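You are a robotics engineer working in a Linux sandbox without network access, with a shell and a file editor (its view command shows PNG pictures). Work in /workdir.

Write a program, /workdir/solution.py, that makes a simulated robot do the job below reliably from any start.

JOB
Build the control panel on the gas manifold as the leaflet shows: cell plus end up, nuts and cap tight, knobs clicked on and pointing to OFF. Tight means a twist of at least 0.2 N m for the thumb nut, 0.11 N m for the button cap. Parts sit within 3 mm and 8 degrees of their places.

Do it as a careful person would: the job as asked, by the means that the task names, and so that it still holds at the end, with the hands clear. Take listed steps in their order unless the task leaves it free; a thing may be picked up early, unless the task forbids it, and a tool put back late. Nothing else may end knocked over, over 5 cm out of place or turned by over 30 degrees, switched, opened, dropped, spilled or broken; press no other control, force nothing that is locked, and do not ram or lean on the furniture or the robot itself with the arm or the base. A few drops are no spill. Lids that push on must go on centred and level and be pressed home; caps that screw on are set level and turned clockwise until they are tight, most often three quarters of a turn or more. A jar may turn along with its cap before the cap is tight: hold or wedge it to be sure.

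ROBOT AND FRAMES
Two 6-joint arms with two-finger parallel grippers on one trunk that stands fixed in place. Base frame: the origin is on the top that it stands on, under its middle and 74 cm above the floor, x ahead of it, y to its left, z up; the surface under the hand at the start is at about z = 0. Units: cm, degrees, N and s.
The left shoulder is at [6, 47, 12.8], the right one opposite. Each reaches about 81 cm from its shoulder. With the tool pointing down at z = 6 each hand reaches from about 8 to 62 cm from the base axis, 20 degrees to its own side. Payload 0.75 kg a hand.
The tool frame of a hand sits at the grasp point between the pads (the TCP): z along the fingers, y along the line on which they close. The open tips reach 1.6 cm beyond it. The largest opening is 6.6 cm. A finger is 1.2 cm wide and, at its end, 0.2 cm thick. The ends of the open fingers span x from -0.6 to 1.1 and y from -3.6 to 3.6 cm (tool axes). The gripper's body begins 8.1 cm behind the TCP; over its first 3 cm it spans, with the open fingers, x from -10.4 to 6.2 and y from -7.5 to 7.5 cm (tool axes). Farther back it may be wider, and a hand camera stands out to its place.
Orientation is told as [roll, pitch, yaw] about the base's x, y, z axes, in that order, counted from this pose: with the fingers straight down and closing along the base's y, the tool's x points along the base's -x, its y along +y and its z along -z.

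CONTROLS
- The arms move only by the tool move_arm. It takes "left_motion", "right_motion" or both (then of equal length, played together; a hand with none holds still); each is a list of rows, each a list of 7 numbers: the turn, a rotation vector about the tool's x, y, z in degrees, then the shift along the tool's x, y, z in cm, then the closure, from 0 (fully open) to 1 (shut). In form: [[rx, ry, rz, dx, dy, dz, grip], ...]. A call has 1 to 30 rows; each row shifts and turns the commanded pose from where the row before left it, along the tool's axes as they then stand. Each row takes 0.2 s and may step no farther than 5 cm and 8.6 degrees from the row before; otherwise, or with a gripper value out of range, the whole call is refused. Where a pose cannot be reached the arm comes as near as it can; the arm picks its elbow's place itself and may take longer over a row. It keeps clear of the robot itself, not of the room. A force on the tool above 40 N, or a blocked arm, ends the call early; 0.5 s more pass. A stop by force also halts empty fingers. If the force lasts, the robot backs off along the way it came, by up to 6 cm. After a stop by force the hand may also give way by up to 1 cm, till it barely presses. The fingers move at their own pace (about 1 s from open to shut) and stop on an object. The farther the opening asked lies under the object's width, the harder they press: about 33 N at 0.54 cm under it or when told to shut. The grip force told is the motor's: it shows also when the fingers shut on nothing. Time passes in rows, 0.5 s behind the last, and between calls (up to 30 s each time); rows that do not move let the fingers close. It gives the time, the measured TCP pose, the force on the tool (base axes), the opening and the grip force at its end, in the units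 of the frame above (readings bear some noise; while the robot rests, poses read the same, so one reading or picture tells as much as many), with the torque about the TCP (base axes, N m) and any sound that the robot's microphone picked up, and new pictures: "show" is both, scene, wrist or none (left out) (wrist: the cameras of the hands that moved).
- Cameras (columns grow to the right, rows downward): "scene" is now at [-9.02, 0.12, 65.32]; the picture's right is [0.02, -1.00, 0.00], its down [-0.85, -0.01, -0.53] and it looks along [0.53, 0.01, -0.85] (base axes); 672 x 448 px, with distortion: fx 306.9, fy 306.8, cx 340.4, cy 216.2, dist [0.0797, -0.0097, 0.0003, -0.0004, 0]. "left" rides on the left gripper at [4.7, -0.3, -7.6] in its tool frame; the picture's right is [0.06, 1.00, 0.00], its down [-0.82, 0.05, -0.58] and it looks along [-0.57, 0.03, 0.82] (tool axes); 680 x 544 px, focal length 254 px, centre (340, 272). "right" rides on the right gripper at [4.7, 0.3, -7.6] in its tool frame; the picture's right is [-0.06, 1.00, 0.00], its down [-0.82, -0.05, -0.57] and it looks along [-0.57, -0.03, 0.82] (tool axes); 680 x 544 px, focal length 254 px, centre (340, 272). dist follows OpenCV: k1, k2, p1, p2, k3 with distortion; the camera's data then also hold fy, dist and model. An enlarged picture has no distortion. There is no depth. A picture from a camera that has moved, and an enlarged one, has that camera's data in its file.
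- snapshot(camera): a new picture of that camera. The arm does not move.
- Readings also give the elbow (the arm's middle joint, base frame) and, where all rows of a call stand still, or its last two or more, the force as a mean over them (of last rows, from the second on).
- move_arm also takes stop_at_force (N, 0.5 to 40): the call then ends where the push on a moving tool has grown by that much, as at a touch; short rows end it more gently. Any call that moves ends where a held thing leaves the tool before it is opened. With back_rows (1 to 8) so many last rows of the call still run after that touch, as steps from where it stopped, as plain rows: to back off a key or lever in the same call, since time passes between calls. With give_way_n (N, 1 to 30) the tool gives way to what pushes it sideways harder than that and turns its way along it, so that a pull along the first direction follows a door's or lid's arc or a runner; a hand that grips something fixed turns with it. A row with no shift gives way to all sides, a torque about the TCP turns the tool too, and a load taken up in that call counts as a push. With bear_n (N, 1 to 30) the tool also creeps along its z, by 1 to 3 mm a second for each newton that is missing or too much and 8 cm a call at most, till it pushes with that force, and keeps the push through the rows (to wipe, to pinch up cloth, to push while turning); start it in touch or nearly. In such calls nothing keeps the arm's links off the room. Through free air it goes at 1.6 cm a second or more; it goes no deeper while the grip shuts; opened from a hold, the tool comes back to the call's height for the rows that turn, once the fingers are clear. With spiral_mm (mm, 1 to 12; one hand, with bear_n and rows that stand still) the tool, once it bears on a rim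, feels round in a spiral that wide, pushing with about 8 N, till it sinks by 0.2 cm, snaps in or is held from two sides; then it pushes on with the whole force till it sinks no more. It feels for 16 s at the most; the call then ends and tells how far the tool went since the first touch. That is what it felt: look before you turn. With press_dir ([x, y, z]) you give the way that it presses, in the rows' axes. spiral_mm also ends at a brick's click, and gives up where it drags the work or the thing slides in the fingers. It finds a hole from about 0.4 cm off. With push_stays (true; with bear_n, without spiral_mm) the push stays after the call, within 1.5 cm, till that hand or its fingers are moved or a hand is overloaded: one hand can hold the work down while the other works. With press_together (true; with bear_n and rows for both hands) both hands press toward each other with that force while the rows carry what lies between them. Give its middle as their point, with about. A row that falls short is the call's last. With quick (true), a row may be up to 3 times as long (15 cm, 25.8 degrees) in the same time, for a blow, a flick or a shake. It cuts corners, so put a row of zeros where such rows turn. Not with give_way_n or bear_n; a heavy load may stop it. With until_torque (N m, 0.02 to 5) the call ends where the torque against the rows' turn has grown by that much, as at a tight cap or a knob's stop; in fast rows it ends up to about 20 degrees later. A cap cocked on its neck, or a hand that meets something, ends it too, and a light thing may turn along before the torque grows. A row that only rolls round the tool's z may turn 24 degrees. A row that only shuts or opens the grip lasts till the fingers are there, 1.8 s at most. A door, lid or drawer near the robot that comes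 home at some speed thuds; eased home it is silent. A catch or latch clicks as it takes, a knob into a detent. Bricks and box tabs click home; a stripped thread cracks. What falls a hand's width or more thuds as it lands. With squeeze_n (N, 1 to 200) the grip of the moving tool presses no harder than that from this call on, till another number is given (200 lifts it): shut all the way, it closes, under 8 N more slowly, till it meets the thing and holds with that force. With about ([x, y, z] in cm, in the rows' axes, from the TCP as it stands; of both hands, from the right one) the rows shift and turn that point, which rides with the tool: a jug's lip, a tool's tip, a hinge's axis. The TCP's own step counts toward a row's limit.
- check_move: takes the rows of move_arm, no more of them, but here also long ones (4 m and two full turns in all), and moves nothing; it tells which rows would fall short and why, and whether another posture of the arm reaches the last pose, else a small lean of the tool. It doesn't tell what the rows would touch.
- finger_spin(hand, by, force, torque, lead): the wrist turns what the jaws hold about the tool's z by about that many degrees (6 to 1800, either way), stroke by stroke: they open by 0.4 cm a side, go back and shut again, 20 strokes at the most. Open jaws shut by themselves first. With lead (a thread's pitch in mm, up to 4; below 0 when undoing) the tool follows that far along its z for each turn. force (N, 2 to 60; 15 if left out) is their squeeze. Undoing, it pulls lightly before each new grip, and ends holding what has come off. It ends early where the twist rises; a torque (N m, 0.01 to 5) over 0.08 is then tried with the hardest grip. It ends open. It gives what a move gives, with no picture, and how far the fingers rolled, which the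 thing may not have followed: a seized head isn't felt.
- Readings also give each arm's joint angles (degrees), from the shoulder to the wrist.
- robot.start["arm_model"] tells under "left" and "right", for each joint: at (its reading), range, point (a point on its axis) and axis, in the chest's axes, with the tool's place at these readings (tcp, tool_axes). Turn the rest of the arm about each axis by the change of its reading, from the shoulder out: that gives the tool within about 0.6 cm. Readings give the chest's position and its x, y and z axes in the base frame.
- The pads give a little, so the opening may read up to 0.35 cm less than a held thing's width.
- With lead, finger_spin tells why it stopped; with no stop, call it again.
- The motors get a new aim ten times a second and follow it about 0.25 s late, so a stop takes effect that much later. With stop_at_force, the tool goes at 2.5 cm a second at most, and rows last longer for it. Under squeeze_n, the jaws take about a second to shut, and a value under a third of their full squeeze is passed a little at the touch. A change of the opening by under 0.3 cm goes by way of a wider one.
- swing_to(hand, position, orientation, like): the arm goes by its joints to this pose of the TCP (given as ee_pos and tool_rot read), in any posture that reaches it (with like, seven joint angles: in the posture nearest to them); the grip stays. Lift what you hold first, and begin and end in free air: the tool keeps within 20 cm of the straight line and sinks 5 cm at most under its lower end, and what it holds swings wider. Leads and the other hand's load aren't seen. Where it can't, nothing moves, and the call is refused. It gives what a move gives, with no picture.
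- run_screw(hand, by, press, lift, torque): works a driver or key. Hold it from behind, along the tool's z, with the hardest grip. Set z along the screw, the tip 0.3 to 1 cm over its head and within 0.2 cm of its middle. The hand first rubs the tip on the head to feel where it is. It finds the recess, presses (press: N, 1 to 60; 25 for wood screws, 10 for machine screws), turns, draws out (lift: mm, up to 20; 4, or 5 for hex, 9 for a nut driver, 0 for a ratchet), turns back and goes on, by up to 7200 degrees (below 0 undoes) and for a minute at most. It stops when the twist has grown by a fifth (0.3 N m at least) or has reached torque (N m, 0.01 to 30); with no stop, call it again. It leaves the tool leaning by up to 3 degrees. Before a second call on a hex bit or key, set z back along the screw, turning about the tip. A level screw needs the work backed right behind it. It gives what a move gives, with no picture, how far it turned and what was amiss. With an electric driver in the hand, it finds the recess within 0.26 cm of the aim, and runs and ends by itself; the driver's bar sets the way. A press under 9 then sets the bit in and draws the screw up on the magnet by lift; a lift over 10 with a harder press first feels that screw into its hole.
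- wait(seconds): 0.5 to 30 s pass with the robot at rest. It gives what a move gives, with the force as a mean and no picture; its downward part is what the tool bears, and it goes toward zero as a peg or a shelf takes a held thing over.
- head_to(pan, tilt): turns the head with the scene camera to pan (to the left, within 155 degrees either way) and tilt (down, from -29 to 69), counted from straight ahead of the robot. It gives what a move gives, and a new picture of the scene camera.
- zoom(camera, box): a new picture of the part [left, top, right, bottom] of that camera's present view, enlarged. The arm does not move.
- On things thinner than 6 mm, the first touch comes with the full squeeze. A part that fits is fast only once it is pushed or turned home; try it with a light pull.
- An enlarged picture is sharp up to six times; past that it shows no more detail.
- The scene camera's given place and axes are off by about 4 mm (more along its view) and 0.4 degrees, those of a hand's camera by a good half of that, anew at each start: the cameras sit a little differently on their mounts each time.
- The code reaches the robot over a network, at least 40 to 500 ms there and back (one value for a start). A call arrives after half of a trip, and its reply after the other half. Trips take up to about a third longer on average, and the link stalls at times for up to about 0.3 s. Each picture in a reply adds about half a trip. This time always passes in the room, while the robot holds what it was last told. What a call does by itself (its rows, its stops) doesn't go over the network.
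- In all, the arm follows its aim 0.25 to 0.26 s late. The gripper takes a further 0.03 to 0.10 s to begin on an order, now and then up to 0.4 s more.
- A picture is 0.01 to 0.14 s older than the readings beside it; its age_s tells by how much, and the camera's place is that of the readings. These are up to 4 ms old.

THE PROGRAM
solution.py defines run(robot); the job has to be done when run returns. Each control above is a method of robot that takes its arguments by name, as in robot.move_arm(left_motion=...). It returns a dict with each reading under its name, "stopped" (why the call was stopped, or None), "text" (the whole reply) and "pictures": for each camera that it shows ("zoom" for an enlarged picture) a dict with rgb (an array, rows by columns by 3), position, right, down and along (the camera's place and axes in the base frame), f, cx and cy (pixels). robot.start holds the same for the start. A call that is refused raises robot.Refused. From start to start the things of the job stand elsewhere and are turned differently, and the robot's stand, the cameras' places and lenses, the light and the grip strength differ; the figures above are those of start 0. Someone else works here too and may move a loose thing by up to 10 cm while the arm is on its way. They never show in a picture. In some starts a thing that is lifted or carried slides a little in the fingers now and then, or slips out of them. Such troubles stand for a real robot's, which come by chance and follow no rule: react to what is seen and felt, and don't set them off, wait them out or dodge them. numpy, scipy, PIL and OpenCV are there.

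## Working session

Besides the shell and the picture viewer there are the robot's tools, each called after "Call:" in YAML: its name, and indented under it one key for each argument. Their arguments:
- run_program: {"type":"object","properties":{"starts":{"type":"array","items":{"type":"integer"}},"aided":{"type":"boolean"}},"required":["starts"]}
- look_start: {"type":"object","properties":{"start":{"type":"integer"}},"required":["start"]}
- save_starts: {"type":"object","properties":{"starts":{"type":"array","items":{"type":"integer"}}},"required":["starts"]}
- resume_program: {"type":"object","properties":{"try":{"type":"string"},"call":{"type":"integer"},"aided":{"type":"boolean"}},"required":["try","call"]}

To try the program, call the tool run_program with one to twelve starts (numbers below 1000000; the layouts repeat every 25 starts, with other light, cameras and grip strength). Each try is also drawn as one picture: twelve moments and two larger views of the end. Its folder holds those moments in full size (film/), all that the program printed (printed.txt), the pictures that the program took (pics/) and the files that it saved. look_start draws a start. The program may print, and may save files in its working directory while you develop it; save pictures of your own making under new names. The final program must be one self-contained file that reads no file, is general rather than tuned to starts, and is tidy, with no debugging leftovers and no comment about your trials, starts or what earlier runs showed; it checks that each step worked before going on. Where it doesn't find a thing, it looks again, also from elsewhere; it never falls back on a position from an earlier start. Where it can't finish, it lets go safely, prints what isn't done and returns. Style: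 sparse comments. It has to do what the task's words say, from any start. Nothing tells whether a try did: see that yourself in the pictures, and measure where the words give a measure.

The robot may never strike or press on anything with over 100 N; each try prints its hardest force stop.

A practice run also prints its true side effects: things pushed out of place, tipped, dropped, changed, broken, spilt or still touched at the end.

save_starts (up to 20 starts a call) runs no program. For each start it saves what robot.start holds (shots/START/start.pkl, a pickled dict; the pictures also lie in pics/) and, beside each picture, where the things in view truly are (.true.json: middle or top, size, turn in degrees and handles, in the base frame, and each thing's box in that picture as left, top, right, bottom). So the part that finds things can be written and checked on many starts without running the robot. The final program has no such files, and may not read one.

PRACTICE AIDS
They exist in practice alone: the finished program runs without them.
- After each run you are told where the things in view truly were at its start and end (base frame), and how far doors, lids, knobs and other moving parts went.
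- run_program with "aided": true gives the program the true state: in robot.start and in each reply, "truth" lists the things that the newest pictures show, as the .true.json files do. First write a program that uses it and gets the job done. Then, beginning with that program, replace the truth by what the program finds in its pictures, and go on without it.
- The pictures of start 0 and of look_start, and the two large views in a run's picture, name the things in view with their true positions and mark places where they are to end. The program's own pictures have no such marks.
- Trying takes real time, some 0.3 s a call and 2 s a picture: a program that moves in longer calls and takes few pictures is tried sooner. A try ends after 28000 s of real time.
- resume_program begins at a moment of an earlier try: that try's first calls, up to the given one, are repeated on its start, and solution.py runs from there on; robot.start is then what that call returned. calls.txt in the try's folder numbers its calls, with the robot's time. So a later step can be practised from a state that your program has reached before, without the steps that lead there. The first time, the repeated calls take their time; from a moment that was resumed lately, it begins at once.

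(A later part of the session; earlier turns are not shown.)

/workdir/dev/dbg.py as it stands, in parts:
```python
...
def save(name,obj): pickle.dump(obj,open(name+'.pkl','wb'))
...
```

Call:
run_program:
  starts: [116,41,91,141,166,191]

```text
start 116: the program ran to its end; ended at 152 s after 189 calls; force stops 0; side effects: none; picture: runs/032_start116/film.png
truly, at the start (base frame, cm): panel fascia middle [29.4, 3.3, 0.9], turned -98.0 degrees; gas valve middle [48.3, -15.0, 2.6], turned 116.0 degrees; dial ring middle [9.0, 24.5, 0.6], turned -16.0 degrees; gas valve middle [13.5, -23.1, 2.6], turned -114.0 degrees; dial ring middle [32.7, 39.9, 0.6], turned 53.0 degrees; gas valve middle [67.7, -23.7, 2.6], turned 179.0 degrees; dial ring middle [63.1, 31.7, 0.6], turned -104.0 degrees; gas valve middle [46.5, -39.9, 2.6], turned -30.0 degrees; dial ring middle [18.0, 26.2, 0.6], turned -58.0 degrees; igniter cell middle [34.3, -40.7, 2.5], turned 70.0 degrees; valve knob middle [45.1, 37.4, 1.3], turned -100.0 degrees; valve knob middle [17.2, 16.1, 1.3], turned 46.0 degrees; valve knob middle [51.4, 26.5, 1.3], turned -137.0 degrees; valve knob middle [48.6, 3.7, 1.3], turned -23.0 degrees; thumb nut middle [20.1, -33.1, 0.9], turned 164.0 degrees; thumb nut middle [48.5, -7.5, 0.9], turned 157.0 degrees
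truly, at the end (base frame, cm): panel fascia middle [29.4, 3.3, 0.9], turned -98.0 degrees; gas valve middle [48.3, -15.0, 2.6], turned 116.0 degrees; dial ring middle [9.0, 24.5, 0.6], turned -16.0 degrees; gas valve middle [13.5, -23.1, 2.6], turned -114.0 degrees; dial ring middle [32.7, 39.9, 0.6], turned 53.0 degrees; gas valve middle [72.1, -23.9, 1.2], turned -4.0 degrees; dial ring middle [63.1, 31.7, 0.6], turned -104.0 degrees; gas valve middle [46.5, -39.9, 2.6], turned -30.0 degrees; dial ring middle [18.0, 26.2, 0.6], turned -58.0 degrees; igniter cell middle [34.3, -40.7, 2.5], turned 70.0 degrees; valve knob middle [45.1, 37.4, 1.3], turned -100.0 degrees; valve knob middle [17.2, 16.1, 1.3], turned 46.0 degrees; valve knob middle [51.4, 26.5, 1.3], turned -137.0 degrees; valve knob middle [48.6, 3.7, 1.3], turned -23.0 degrees; thumb nut middle [20.1, -33.1, 0.9], turned 164.0 degrees; thumb nut middle [48.5, -7.5, 0.9], turned 157.0 degrees
the grip missed the valve

start 41: the program ran to its end; ended at 175 s after 190 calls; force stops 0; side effects: none; picture: runs/032_start41/film.png
truly, at the start (base frame, cm): panel fascia middle [29.4, 3.3, 0.9], turned -98.0 degrees; gas valve middle [48.3, -15.0, 2.6], turned 116.0 degrees; dial ring middle [9.0, 24.5, 0.6], turned -16.0 degrees; gas valve middle [13.5, -23.1, 2.6], turned -114.0 degrees; dial ring middle [32.7, 39.9, 0.6], turned 53.0 degrees; gas valve middle [67.7, -23.7, 2.6], turned 179.0 degrees; dial ring middle [63.1, 31.7, 0.6], turned -104.0 degrees; gas valve middle [46.5, -39.9, 2.6], turned -30.0 degrees; dial ring middle [18.0, 26.2, 0.6], turned -58.0 degrees; igniter cell middle [34.3, -40.7, 2.5], turned 70.0 degrees; valve knob middle [45.1, 37.4,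 1.3], turned -100.0 degrees; valve knob middle [17.2, 16.1, 1.3], turned 46.0 degrees; valve knob middle [51.4, 26.5, 1.3], turned -137.0 degrees; valve knob middle [48.6, 3.7, 1.3], turned -23.0 degrees; thumb nut middle [20.1, -33.1, 0.9], turned 164.0 degrees; thumb nut middle [48.5, -7.5, 0.9], turned 157.0 degrees
truly, at the end (base frame, cm): panel fascia middle [29.4, 3.3, 0.9], turned -98.0 degrees; gas valve middle [48.3, -15.0, 2.6], turned 116.0 degrees; dial ring middle [9.0, 24.5, 0.6], turned -16.0 degrees; gas valve middle [13.5, -23.1, 2.6], turned -114.0 degrees; dial ring middle [32.7, 39.9, 0.6], turned 53.0 degrees; gas valve middle [71.9, -23.8, 1.2], turned -27.0 degrees; dial ring middle [63.1, 31.7, 0.6], turned -104.0 degrees; gas valve middle [46.5, -39.9, 2.6], turned -30.0 degrees; dial ring middle [18.0, 26.2, 0.6], turned -58.0 degrees; igniter cell middle [34.3, -40.7, 2.5], turned 70.0 degrees; valve knob middle [45.1, 37.4, 1.3], turned -100.0 degrees; valve knob middle [17.2, 16.1, 1.3], turned 46.0 degrees; valve knob middle [51.4, 26.5, 1.3], turned -137.0 degrees; valve knob middle [48.6, 3.7, 1.3], turned -23.0 degrees; thumb nut middle [20.1, -33.1, 0.9], turned 164.0 degrees; thumb nut middle [48.5, -7.5, 0.9], turned 157.0 degrees
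the grip missed the valve

start 91: the program ran to its end; ended at 190 s after 213 calls; force stops 0; side effects: none; picture: runs/032_start91/film.png
truly, at the start (base frame, cm): panel fascia middle [29.4, 3.3, 0.9], turned -98.0 degrees; gas valve middle [48.3, -15.0, 2.6], turned 116.0 degrees; dial ring middle [9.0, 24.5, 0.6], turned -16.0 degrees; gas valve middle [13.5, -23.1, 2.6], turned -114.0 degrees; dial ring middle [32.7, 39.9, 0.6], turned 53.0 degrees; gas valve middle [67.7, -23.7, 2.6], turned 179.0 degrees; dial ring middle [63.1, 31.7, 0.6], turned -104.0 degrees; gas valve middle [46.5, -39.9, 2.6], turned -30.0 degrees; dial ring middle [18.0, 26.2, 0.6], turned -58.0 degrees; igniter cell middle [34.3, -40.7, 2.5], turned 70.0 degrees; valve knob middle [45.1, 37.4, 1.3], turned -100.0 degrees; valve knob middle [17.2, 16.1, 1.3], turned 46.0 degrees; valve knob middle [51.4, 26.5, 1.3], turned -137.0 degrees; valve knob middle [48.6, 3.7, 1.3], turned -23.0 degrees; thumb nut middle [20.1, -33.1, 0.9], turned 164.0 degrees; thumb nut middle [48.5, -7.5, 0.9], turned 157.0 degrees
truly, at the end (base frame, cm): panel fascia middle [29.4, 3.3, 0.9], turned -98.0 degrees; gas valve middle [48.3, -15.0, 2.6], turned 116.0 degrees; dial ring middle [9.0, 24.5, 0.6], turned -16.0 degrees; gas valve middle [13.5, -23.1, 2.6], turned -114.0 degrees; dial ring middle [32.7, 39.9, 0.6], turned 53.0 degrees; gas valve middle [18.5, 0.5, 2.6], turned -82.0 degrees; dial ring middle [63.1, 31.7, 0.6], turned -104.0 degrees; gas valve middle [46.5, -39.9, 2.6], turned -30.0 degrees; dial ring middle [18.0, 26.2, 0.6], turned -58.0 degrees; igniter cell middle [34.3, -40.7, 2.5], turned 70.0 degrees; valve knob middle [45.1, 37.4, 1.3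], turned -100.0 degrees; valve knob middle [17.2, 16.1, 1.3], turned 46.0 degrees; valve knob middle [51.4, 26.5, 1.3], turned -137.0 degrees; valve knob middle [48.6, 3.7, 1.3], turned -23.0 degrees; thumb nut middle [20.1, -33.1, 0.9], turned 164.0 degrees; thumb nut middle [48.5, -7.5, 0.9], turned 157.0 degrees

start 141: the program ran to its end; ended at 155 s after 193 calls; force stops 0; side effects: none; picture: runs/032_start141/film.png
truly, at the start (base frame, cm): panel fascia middle [29.4, 3.3, 0.9], turned -98.0 degrees; gas valve middle [48.3, -15.0, 2.6], turned 116.0 degrees; dial ring middle [9.0, 24.5, 0.6], turned -16.0 degrees; gas valve middle [13.5, -23.1, 2.6], turned -114.0 degrees; dial ring middle [32.7, 39.9, 0.6], turned 53.0 degrees; gas valve middle [67.7, -23.7, 2.6], turned 179.0 degrees; dial ring middle [63.1, 31.7, 0.6], turned -104.0 degrees; gas valve middle [46.5, -39.9, 2.6], turned -30.0 degrees; dial ring middle [18.0, 26.2, 0.6], turned -58.0 degrees; igniter cell middle [34.3, -40.7, 2.5], turned 70.0 degrees; valve knob middle [45.1, 37.4, 1.3], turned -100.0 degrees; valve knob middle [17.2, 16.1, 1.3], turned 46.0 degrees; valve knob middle [51.4, 26.5, 1.3], turned -137.0 degrees; valve knob middle [48.6, 3.7, 1.3], turned -23.0 degrees; thumb nut middle [20.1, -33.1, 0.9], turned 164.0 degrees; thumb nut middle [48.5, -7.5, 0.9], turned 157.0 degrees
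truly, at the end (base frame, cm): panel fascia middle [29.4, 3.3, 0.9], turned -98.0 degrees; gas valve middle [48.3, -15.0, 2.6], turned 116.0 degrees; dial ring middle [9.0, 24.5, 0.6], turned -16.0 degrees; gas valve middle [13.5, -23.1, 2.6], turned -114.0 degrees; dial ring middle [32.7, 39.9, 0.6], turned 53.0 degrees; gas valve middle [68.6, -25.8, 1.9], turned -159.0 degrees; dial ring middle [63.1, 31.7, 0.6], turned -104.0 degrees; gas valve middle [46.5, -39.9, 2.6], turned -30.0 degrees; dial ring middle [18.0, 26.2, 0.6], turned -58.0 degrees; igniter cell middle [34.3, -40.7, 2.5], turned 70.0 degrees; valve knob middle [45.1, 37.4, 1.3], turned -100.0 degrees; valve knob middle [17.2, 16.1, 1.3], turned 46.0 degrees; valve knob middle [51.4, 26.5, 1.3], turned -137.0 degrees; valve knob middle [48.6, 3.7, 1.3], turned -23.0 degrees; thumb nut middle [20.1, -33.1, 0.9], turned 164.0 degrees; thumb nut middle [48.5, -7.5, 0.9], turned 157.0 degrees
stopped in row 1 (right hand): the held thing left the tool; the commanded pose is now the measured one

start 166: the program ran to its end; ended at 143 s after 192 calls; force stops 0; side effects: none; picture: runs/032_start166/film.png
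truly, at the start (base frame, cm): panel fascia middle [29.4, 3.3, 0.9], turned -98.0 degrees; gas valve middle [48.3, -15.0, 2.6], turned 116.0 degrees; dial ring middle [9.0, 24.5, 0.6], turned -16.0 degrees; gas valve middle [13.5, -23.1, 2.6], turned -114.0 degrees; dial ring middle [32.7, 39.9, 0.6], turned 53.0 degrees; gas valve middle [67.7, -23.7, 2.6], turned 179.0 degrees; dial ring middle [63.1, 31.7, 0.6], turned -104.0 degrees; gas valve middle [46.5, -39.9, 2.6], turned -30.0 degrees; dial ring middle [18.0, 26.2, 0.6], turned -58.0 degrees; igniter cell middle [34.3, -40.7, 2.5], turned 70.0 degrees; valve knob middle [45.1, 37.4, 1.3], turned -100.0 degrees; valve knob middle [17.2, 16.1, 1.3], turned 46.0 degrees; valve knob middle [51.4, 26.5, 1.3], turned -137.0 degrees; valve knob middle [48.6, 3.7, 1.3], turned -23.0 degrees; thumb nut middle [20.1, -33.1, 0.9], turned 164.0 degrees; thumb nut middle [48.5, -7.5, 0.9], turned 157.0 degrees
truly, at the end (base frame, cm): panel fascia middle [29.4, 3.3, 0.9], turned -98.0 degrees; gas valve middle [48.3, -15.0, 2.6], turned 116.0 degrees; dial ring middle [9.0, 24.5, 0.6], turned -16.0 degrees; gas valve middle [13.5, -23.1, 2.6], turned -114.0 degrees; dial ring middle [32.7, 39.9, 0.6], turned 53.0 degrees; gas valve middle [71.3, -23.6, 1.2], turned -65.0 degrees; dial ring middle [63.1, 31.7, 0.6], turned -104.0 degrees; gas valve middle [46.5, -39.9, 2.6], turned -30.0 degrees; dial ring middle [18.0, 26.2, 0.6], turned -58.0 degrees; igniter cell middle [34.3, -40.7, 2.5], turned 70.0 degrees; valve knob middle [45.1, 37.4, 1.3], turned -100.0 degrees; valve knob middle [17.2, 16.1, 1.3], turned 46.0 degrees; valve knob middle [51.4, 26.5, 1.3], turned -137.0 degrees; valve knob middle [48.6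, 3.7, 1.3], turned -23.0 degrees; thumb nut middle [20.1, -33.1, 0.9], turned 164.0 degrees; thumb nut middle [48.5, -7.5, 0.9], turned 157.0 degrees
the grip missed the valve

start 191: the program ran to its end; ended at 212 s after 213 calls; force stops 0; side effects: none; picture: runs/032_start191/film.png
truly, at the start (base frame, cm): panel fascia middle [29.4, 3.3, 0.9], turned -98.0 degrees; gas valve middle [48.3, -15.0, 2.6], turned 116.0 degrees; dial ring middle [9.0, 24.5, 0.6], turned -16.0 degrees; gas valve middle [13.5, -23.1, 2.6], turned -114.0 degrees; dial ring middle [32.7, 39.9, 0.6], turned 53.0 degrees; gas valve middle [67.7, -23.7, 2.6], turned 179.0 degrees; dial ring middle [63.1, 31.7, 0.6], turned -104.0 degrees; gas valve middle [46.5, -39.9, 2.6], turned -30.0 degrees; dial ring middle [18.0, 26.2, 0.6], turned -58.0 degrees; igniter cell middle [34.3, -40.7, 2.5], turned 70.0 degrees; valve knob middle [45.1, 37.4, 1.3], turned -100.0 degrees; valve knob middle [17.2, 16.1, 1.3], turned 46.0 degrees; valve knob middle [51.4, 26.5, 1.3], turned -137.0 degrees; valve knob middle [48.6, 3.7, 1.3], turned -23.0 degrees; thumb nut middle [20.1, -33.1, 0.9], turned 164.0 degrees; thumb nut middle [48.5, -7.5, 0.9], turned 157.0 degrees
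truly, at the end (base frame, cm): panel fascia middle [29.4, 3.3, 0.9], turned -98.0 degrees; gas valve middle [48.3, -15.0, 2.6], turned 116.0 degrees; dial ring middle [9.0, 24.5, 0.6], turned -16.0 degrees; gas valve middle [13.5, -23.1, 2.6], turned -114.0 degrees; dial ring middle [32.7, 39.9, 0.6], turned 53.0 degrees; gas valve middle [18.6, 0.4, 2.6], turned -59.0 degrees; dial ring middle [63.1, 31.7, 0.6], turned -104.0 degrees; gas valve middle [46.5, -39.9, 2.6], turned -30.0 degrees; dial ring middle [18.0, 26.2, 0.6], turned -58.0 degrees; igniter cell middle [34.3, -40.7, 2.5], turned 70.0 degrees; valve knob middle [45.1, 37.4, 1.3], turned -100.0 degrees; valve knob middle [17.2, 16.1, 1.3], turned 46.0 degrees; valve knob middle [51.4, 26.5, 1.3], turned -137.0 degrees; valve knob middle [48.6, 3.7, 1.3], turned -23.0 degrees; thumb nut middle [20.1, -33.1, 0.9], turned 164.0 degrees; thumb nut middle [48.5, -7.5, 0.9], turned 157.0 degrees
```

```bash
cd /workdir/dev; for s in 116 41 91 141 166 191; do grep -h "PLAN\|before\|after\| grip \| hand " ../runs/032_start$s/log.txt | grep -v call | head -5 | cut -c1-150; done; python3 - <<'E'
from PIL import Image
M=Image.new('RGB',(1600,640))
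for j,s in enumerate((116,41,166,91,141)):
    for i,n in enumerate((3,4)):
        M.paste(Image.open('../runs/032_start%d/n%03d.jpg'%(s,n)).crop((90,20,590,520)).resize((320,320)),(j*320,i*320))
M.save('/tmp/a.png')
E
```

```text
 107.5     PLAN valve right [ 67.89 -23.5    2.6 ] 1.0 -> (array([17.7,  0.7,  0. ]), np.float64(1.0)) width 0.7 lean 37
 123.3 #003 before [1.1 0.  1.2]
 124.5 #004 after 0.0
 124.5     grip [-0.1  -0.05 -0.12] 0.0 25.7 [-0.6  0.1  0.7]
TROUBLE the grip missed the valve
 113.4     PLAN valve right [ 67.46 -23.14   2.6 ] 1.0 -> (array([17.7,  0.5,  0. ]), np.float64(1.0)) width 0.7 lean 37
 131.0 #003 before [-2.1 -1.1  2.4]
 132.5 #004 after 0.0
 132.5     grip [-0.08 -0.01 -0.16] 0.0 25.5 [0.2 0.3 3.3]
TROUBLE the grip missed the valve
 108.0     PLAN valve right [ 67.74 -23.57   2.6 ] 1.0 -> (array([17.7,  0.5,  0. ]), np.float64(1.0)) width 0.7 lean 38
 124.6 #003 before [-0.2 -0.4  3.6]
 126.0 #004 after 0.55
 126.0     grip [ 0.15 -0.02  0.01] 0.55 33.2 [ 0.4 -0.4  5.7]
 127.7 #005 hand 0.56 [-0.21 -0.07  0.31 -2.64 -1.88 -6.72] 0.55
 106.5     PLAN valve right [ 67.72 -23.43   2.6 ] 1.0 -> (array([17.7,  1.3,  0. ]), np.float64(1.0)) width 0.7 lean 38
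 122.1 #003 before [1.8 0.4 1. ]
 123.4 #004 after 0.63
 123.4     grip [ 0.05  0.08 -0.03] 0.63 33.3 [-1.5 -0.5  4.6]
 125.0 #005 hand 0.16 [ 2.04  0.04 -3.39  0.   42.4  -0.5 ] 0.0
 103.5     PLAN valve right [ 67.33 -23.26   2.6 ] 1.0 -> (array([17.7, -0.1,  0. ]), np.float64(1.0)) width 0.7 lean 38
 121.7 #003 before [ 3.4  1.  -0.6]
 122.9 #004 after 0.0
 122.9     grip [ 0.    0.02 -0.07] 0.0 23.5 [ 3.2  1.7 -1. ]
TROUBLE the grip missed the valve
 114.0     PLAN valve right [ 67.43 -23.37   2.6 ] 1.0 -> (array([17.7,  0.1,  0. ]), np.float64(1.0)) width 0.7 lean 45
 130.4 #003 before [ 0.8 -0.8  0.6]
 132.0 #004 after 1.36
 132.0     grip [-0.19 -0.02 -0.13] 1.36 27.6 [-1.2  0.   4.3]
 134.0 #005 hand 0.85 [ 0.02 -0.    0.05  0.23  0.61  0.29] 1.36
```

View /tmp/a.png

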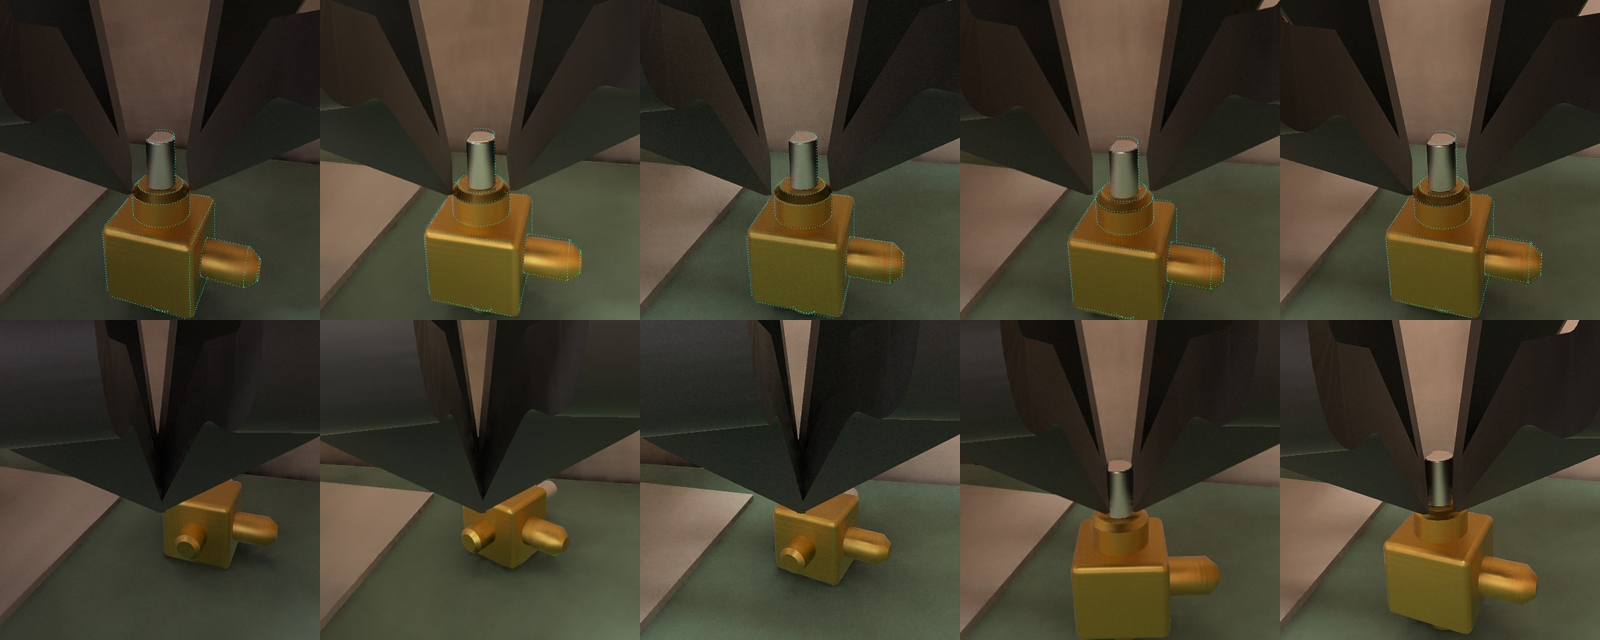

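```bash
cd /workdir/dev; wc -l p*.py; cat p8_plan.py
```

```text
    89 p1_geom.py
   207 p2_shapes.py
   146 p3_parts.py
   217 p4_fit.py
    57 p5_kin.py
   273 p6_arm.py
    55 p70_calib.py
   173 p71_find.py
   168 p8_plan.py
   369 p90_bench.py
   295 p95_job.py
  2049 total
# ---------------------------------------------------------------- planning

STOPS = ((22, 0), (28, 22), (28, -22))


class Terrain:
    """The heights of all that stands on the table, widened by several margins."""

    CELL, CORNER, SIZE = 0.2, np.array([-20.0, -90.0]), np.array([560, 900])
    MARGINS = (0.2, 0.4, 0.8, 1.4)

    def __init__(self, items, base=None):
        self.height = np.zeros(self.SIZE, np.float32) if base is None else base.height.copy()
        for shape, T in items:
            P = apply(T, shape.cloud(0.2))
            np.maximum.at(self.height, self.cells(P), P[:, 2])
        sizes = [2 * round(m / self.CELL) + 1 for m in self.MARGINS]
        self.maps = [cv2.dilate(self.height, cv2.getStructuringElement(cv2.MORPH_ELLIPSE, (k, k))) for k in sizes]

    def cells(self, P):
        ij = np.clip(((P[..., :2] - self.CORNER) / self.CELL).astype(int), 0, self.SIZE - 1)
        return ij[..., 0], ij[..., 1]

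    def room(self, poses, points, above):
        """For each pose, the widest margin that keeps the points free, or zero."""
        found = []
        for chunk in np.array_split(poses, len(poses) // 500 + 1):
            P = apply_each(chunk, points)
            cells, z = self.cells(P), P[..., 2] - above
            found.append(np.max([m * (z >= H[cells]).all(1) for m, H in zip(self.MARGINS, self.maps)], 0))
        return np.concatenate(found)

    def hit(self, eye, ray):
        """Where a sight line comes close over something."""
        P = eye + np.outer(np.arange(8, 150, 0.3), ray)
        return P[np.argmax(P[:, 2] < self.maps[1][self.cells(P)] + 1)]

    def free_spot(self, near, radius):
        free = ndimage.distance_transform_edt(self.height < 0.1) * self.CELL
        P = (np.moveaxis(np.indices(self.SIZE), 0, -1) + 0.5) * self.CELL + self.CORNER
        cost = norm(P - near, axis=-1) - 5 * np.minimum(free, radius) + 100 * (P[..., 0] < 8)
        return P.reshape(-1, 2)[cost.argmin()]


@functools.cache
def finger_points(width):
    z, x0, x1, y0, y1 = np.array(FINGER_LEVELS)[::-1].T
    points = []
    for level in (1.6, 1.2, 0.7, 0.1, -0.6, -1.3, -2.1, -2.9, -4, -5.2, -6.6):
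        xs = np.linspace(np.interp(level, z, x0), np.interp(level, z, x1), 3 if level > 0 else 5)
        points += [(x, s * (width / 2 + np.interp(level, z, y)), level) for x in xs for y in (y0, y1) for s in (1, -1)]
    return np.array(points)


class Grasp:
    """The tool's pose in a part's frame, the width there, the opening on the way in and the opening that needs room."""

    def __init__(self, T, width, makeshift=False, tight=False):
        self.T, self.width, self.makeshift = T, width, makeshift or tight
        self.opening = min(OPEN, width + (0.8 if tight else 1.3))
        self.span = self.opening - 0.5 * tight


def grasps_for(thing, makeshifts, tight=False):
    """The grasps on a part; those for a tight spot are more finely spaced and open less."""
    level = heading(thing.T[2]) if abs(thing.T[2, 2]) < 0.95 else 0
    offset = 0 if thing.kind in (NUT, CAP) else 0.15
    yaws, leans = np.arange(0, 360, 5 if tight else 15), np.arange(0, 360, 3.75 if tight else 7.5)
    found = []
    for grip in thing.kind.grips:
        if grip.makeshift and not makeshifts:
            continue
        lines = turn(np.outer(level + yaws, Z)) @ Y if grip.axis is None else (grip.axis, -grip.axis)
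        for y in lines:
            for z in turn(np.outer(leans, y)) @ (X if grip.axis is Z else -Z):
                x = np.cross(y, z)
                across = FINGER_LEVELS[0][2 if x[2] < 0 else 1] if grip.by_corner else offset
                T = pose(grip.centre - (1.6 - grip.depth) * z - across * x, np.c_[x, y, z])
                found.append(Grasp(T, grip.width, grip.makeshift, tight))
    return found


def strain(side, tools):
    """How awkward each pose is for the arm, both as it is and lifted; infinite where it is out of reach."""
    total = 0
    for lift in (0, 4):
        q = inverse(side, shifted(tools, lift * Z))
        margin = np.minimum(q - LOWER, UPPER - q) - (2, 2, 3, 4, 4, 12)
        total = total + np.where(margin.min(-1) > 0, 0, np.inf) + 0.6 * (np.clip(1 - margin / 18, 0, 1) ** 2).sum(-1)
        total += np.clip((36 - q[:, 2]) / 14, 0, 1)
    nearest = norm(apply_each(tools, PALM.cloud(4.0))[..., :2] - shoulder(side)[:2], axis=-1).min(1)
    return total + 0.1 * (q[..., 5] / 100) ** 2 + np.interp(nearest, (9.5, 10.5, 12), (9, 1, 0))


def grasp_costs(terrain, T, grasps, lean_cost):
    """The cost of each grasp on a part at T, for the left and the right hand."""
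    tools = T @ np.array([g.T for g in grasps])
    lean = np.degrees(np.arccos(np.clip(-tools[:, 2, 2], -1, 1)))
    costs = np.full((2, len(grasps)), np.inf)
    able = np.flatnonzero((lean < 58) & (np.abs(tools[:, 2, 1]) < 0.6))
    if len(able):
        costs[:, able] = [strain(side, tools[able]) for side in ('left', 'right')]
    costs += lean_cost * (lean / 30) ** 2 + 20 * tools[:, 2, 1] ** 2
    spans = np.array([g.span for g in grasps])
    for span in set(spans):
        able = np.flatnonzero(np.isfinite(costs).any(0) & (spans == span))
        if len(able):
            room = terrain.room(tools[able], finger_points(span), 0.15)
            palm = terrain.room(tools[able], PALM.cloud(2.0), 0.5)
            costs[:, able] += np.where((room > 0) & (palm > 0.5), 0.8 / room.clip(0.1) + 1.5 / palm.clip(0.1) - 1.6, np.inf)
    return costs


def table_poses(terrain, thing, places):
    """Poses for the part in free spots near the places: upright, as it lies, and on its side if it is upside down."""
    kind, rests = thing.kind, [np.eye(4)]
    if not thing.upright:
        rests.append(kind.laid(thing.T[:3, :3]))
    if thing.T[2, 2] < -0.3:
        rests += [kind.rests[-1] @ flat_pose(0, 0, 0, spin) for spin in range(0, 360, 90)]
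    spots = [terrain.free_spot(near, kind.radius + 5) for near in places]
    return [flat_pose(*spot, 0, yaw) @ rest for spot in spots for rest in rests for yaw in range(0, 360, 30)]


class Leg:
    """A leg of a part's way: which hand takes it how, and its stop on the table, or None if it goes to a goal."""

    def __init__(self, hand, grasp, stop):
        self.hand, self.grasp, self.stop = hand, grasp, stop


def aversion(tools, vain_picks):
    """A cost, for either hand, on the tool poses that are like those tried in vain."""
    costs = np.zeros((2, len(tools)))
    for hand, T in vain_picks:
        alike = (tools[:, :3, :3] * T[:3, :3]).sum((1, 2)) > 2.6
        costs[hand] += (norm(tools[:, :3, 3] - T[:3, 3], axis=1) < 3) * (0.7 + 1.5 * alike)
    return costs


def plan(terrain, thing, goals, lean_cost, vain_picks, direct=True, makeshifts=False):
    """The first leg of the best way to one of the goals, by way of the table if need be; None if there is none."""
    grasps, lying = grasps_for(thing, makeshifts), shifted(thing.T, max(0, -thing.floor) * Z)
    if makeshifts and np.isfinite(grasp_costs(terrain, lying, grasps, 0.5)).sum() < 10:
        tight = grasps_for(thing, True, tight=True)
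        grasps += [tight[i] for i in np.argsort(grasp_costs(terrain, lying, tight, 0.5).min(0))[:60]]
    makeshift = np.array([grasp.makeshift for grasp in grasps])
    start = grasp_costs(terrain, lying, grasps, 0.5) + 2 * makeshift
    start += aversion(lying @ np.array([grasp.T for grasp in grasps]), vain_picks)
    options, detour = [], 5.0
    if np.isfinite(start).any():
        end = np.min([grasp_costs(terrain, T, grasps, lean_cost) for T in goals], 0) + np.where(makeshift, np.inf, 0)
        options = [(start + end, None)] * direct
        if (not direct or (start + end).min() > detour) and thing.kind is not FASCIA:
            stops = table_poses(terrain, thing, STOPS)
            costs = np.array([grasp_costs(terrain, T, grasps, 0.5) for T in stops])
            to_go = (costs + end).min((1, 2))
            for _ in range(2):
                onward = (costs + 2 * makeshift + (detour + to_go)[:, None, None]).min(0)
                to_go = np.minimum(to_go, (costs + onward).min((1, 2)))
            options += [(start + cost + detour + rest, T) for cost, rest, T in zip(costs, to_go, stops)]
    costs, stop = min(options, key=lambda option: option[0].min(), default=(start, None))
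    if not np.isfinite(costs.min()):
        return None if makeshifts else plan(terrain, thing, goals, lean_cost, vain_picks, direct, True)
    hand, index = np.unravel_index(costs.argmin(), costs.shape)
    return Leg(hand, grasps[index], stop)
```

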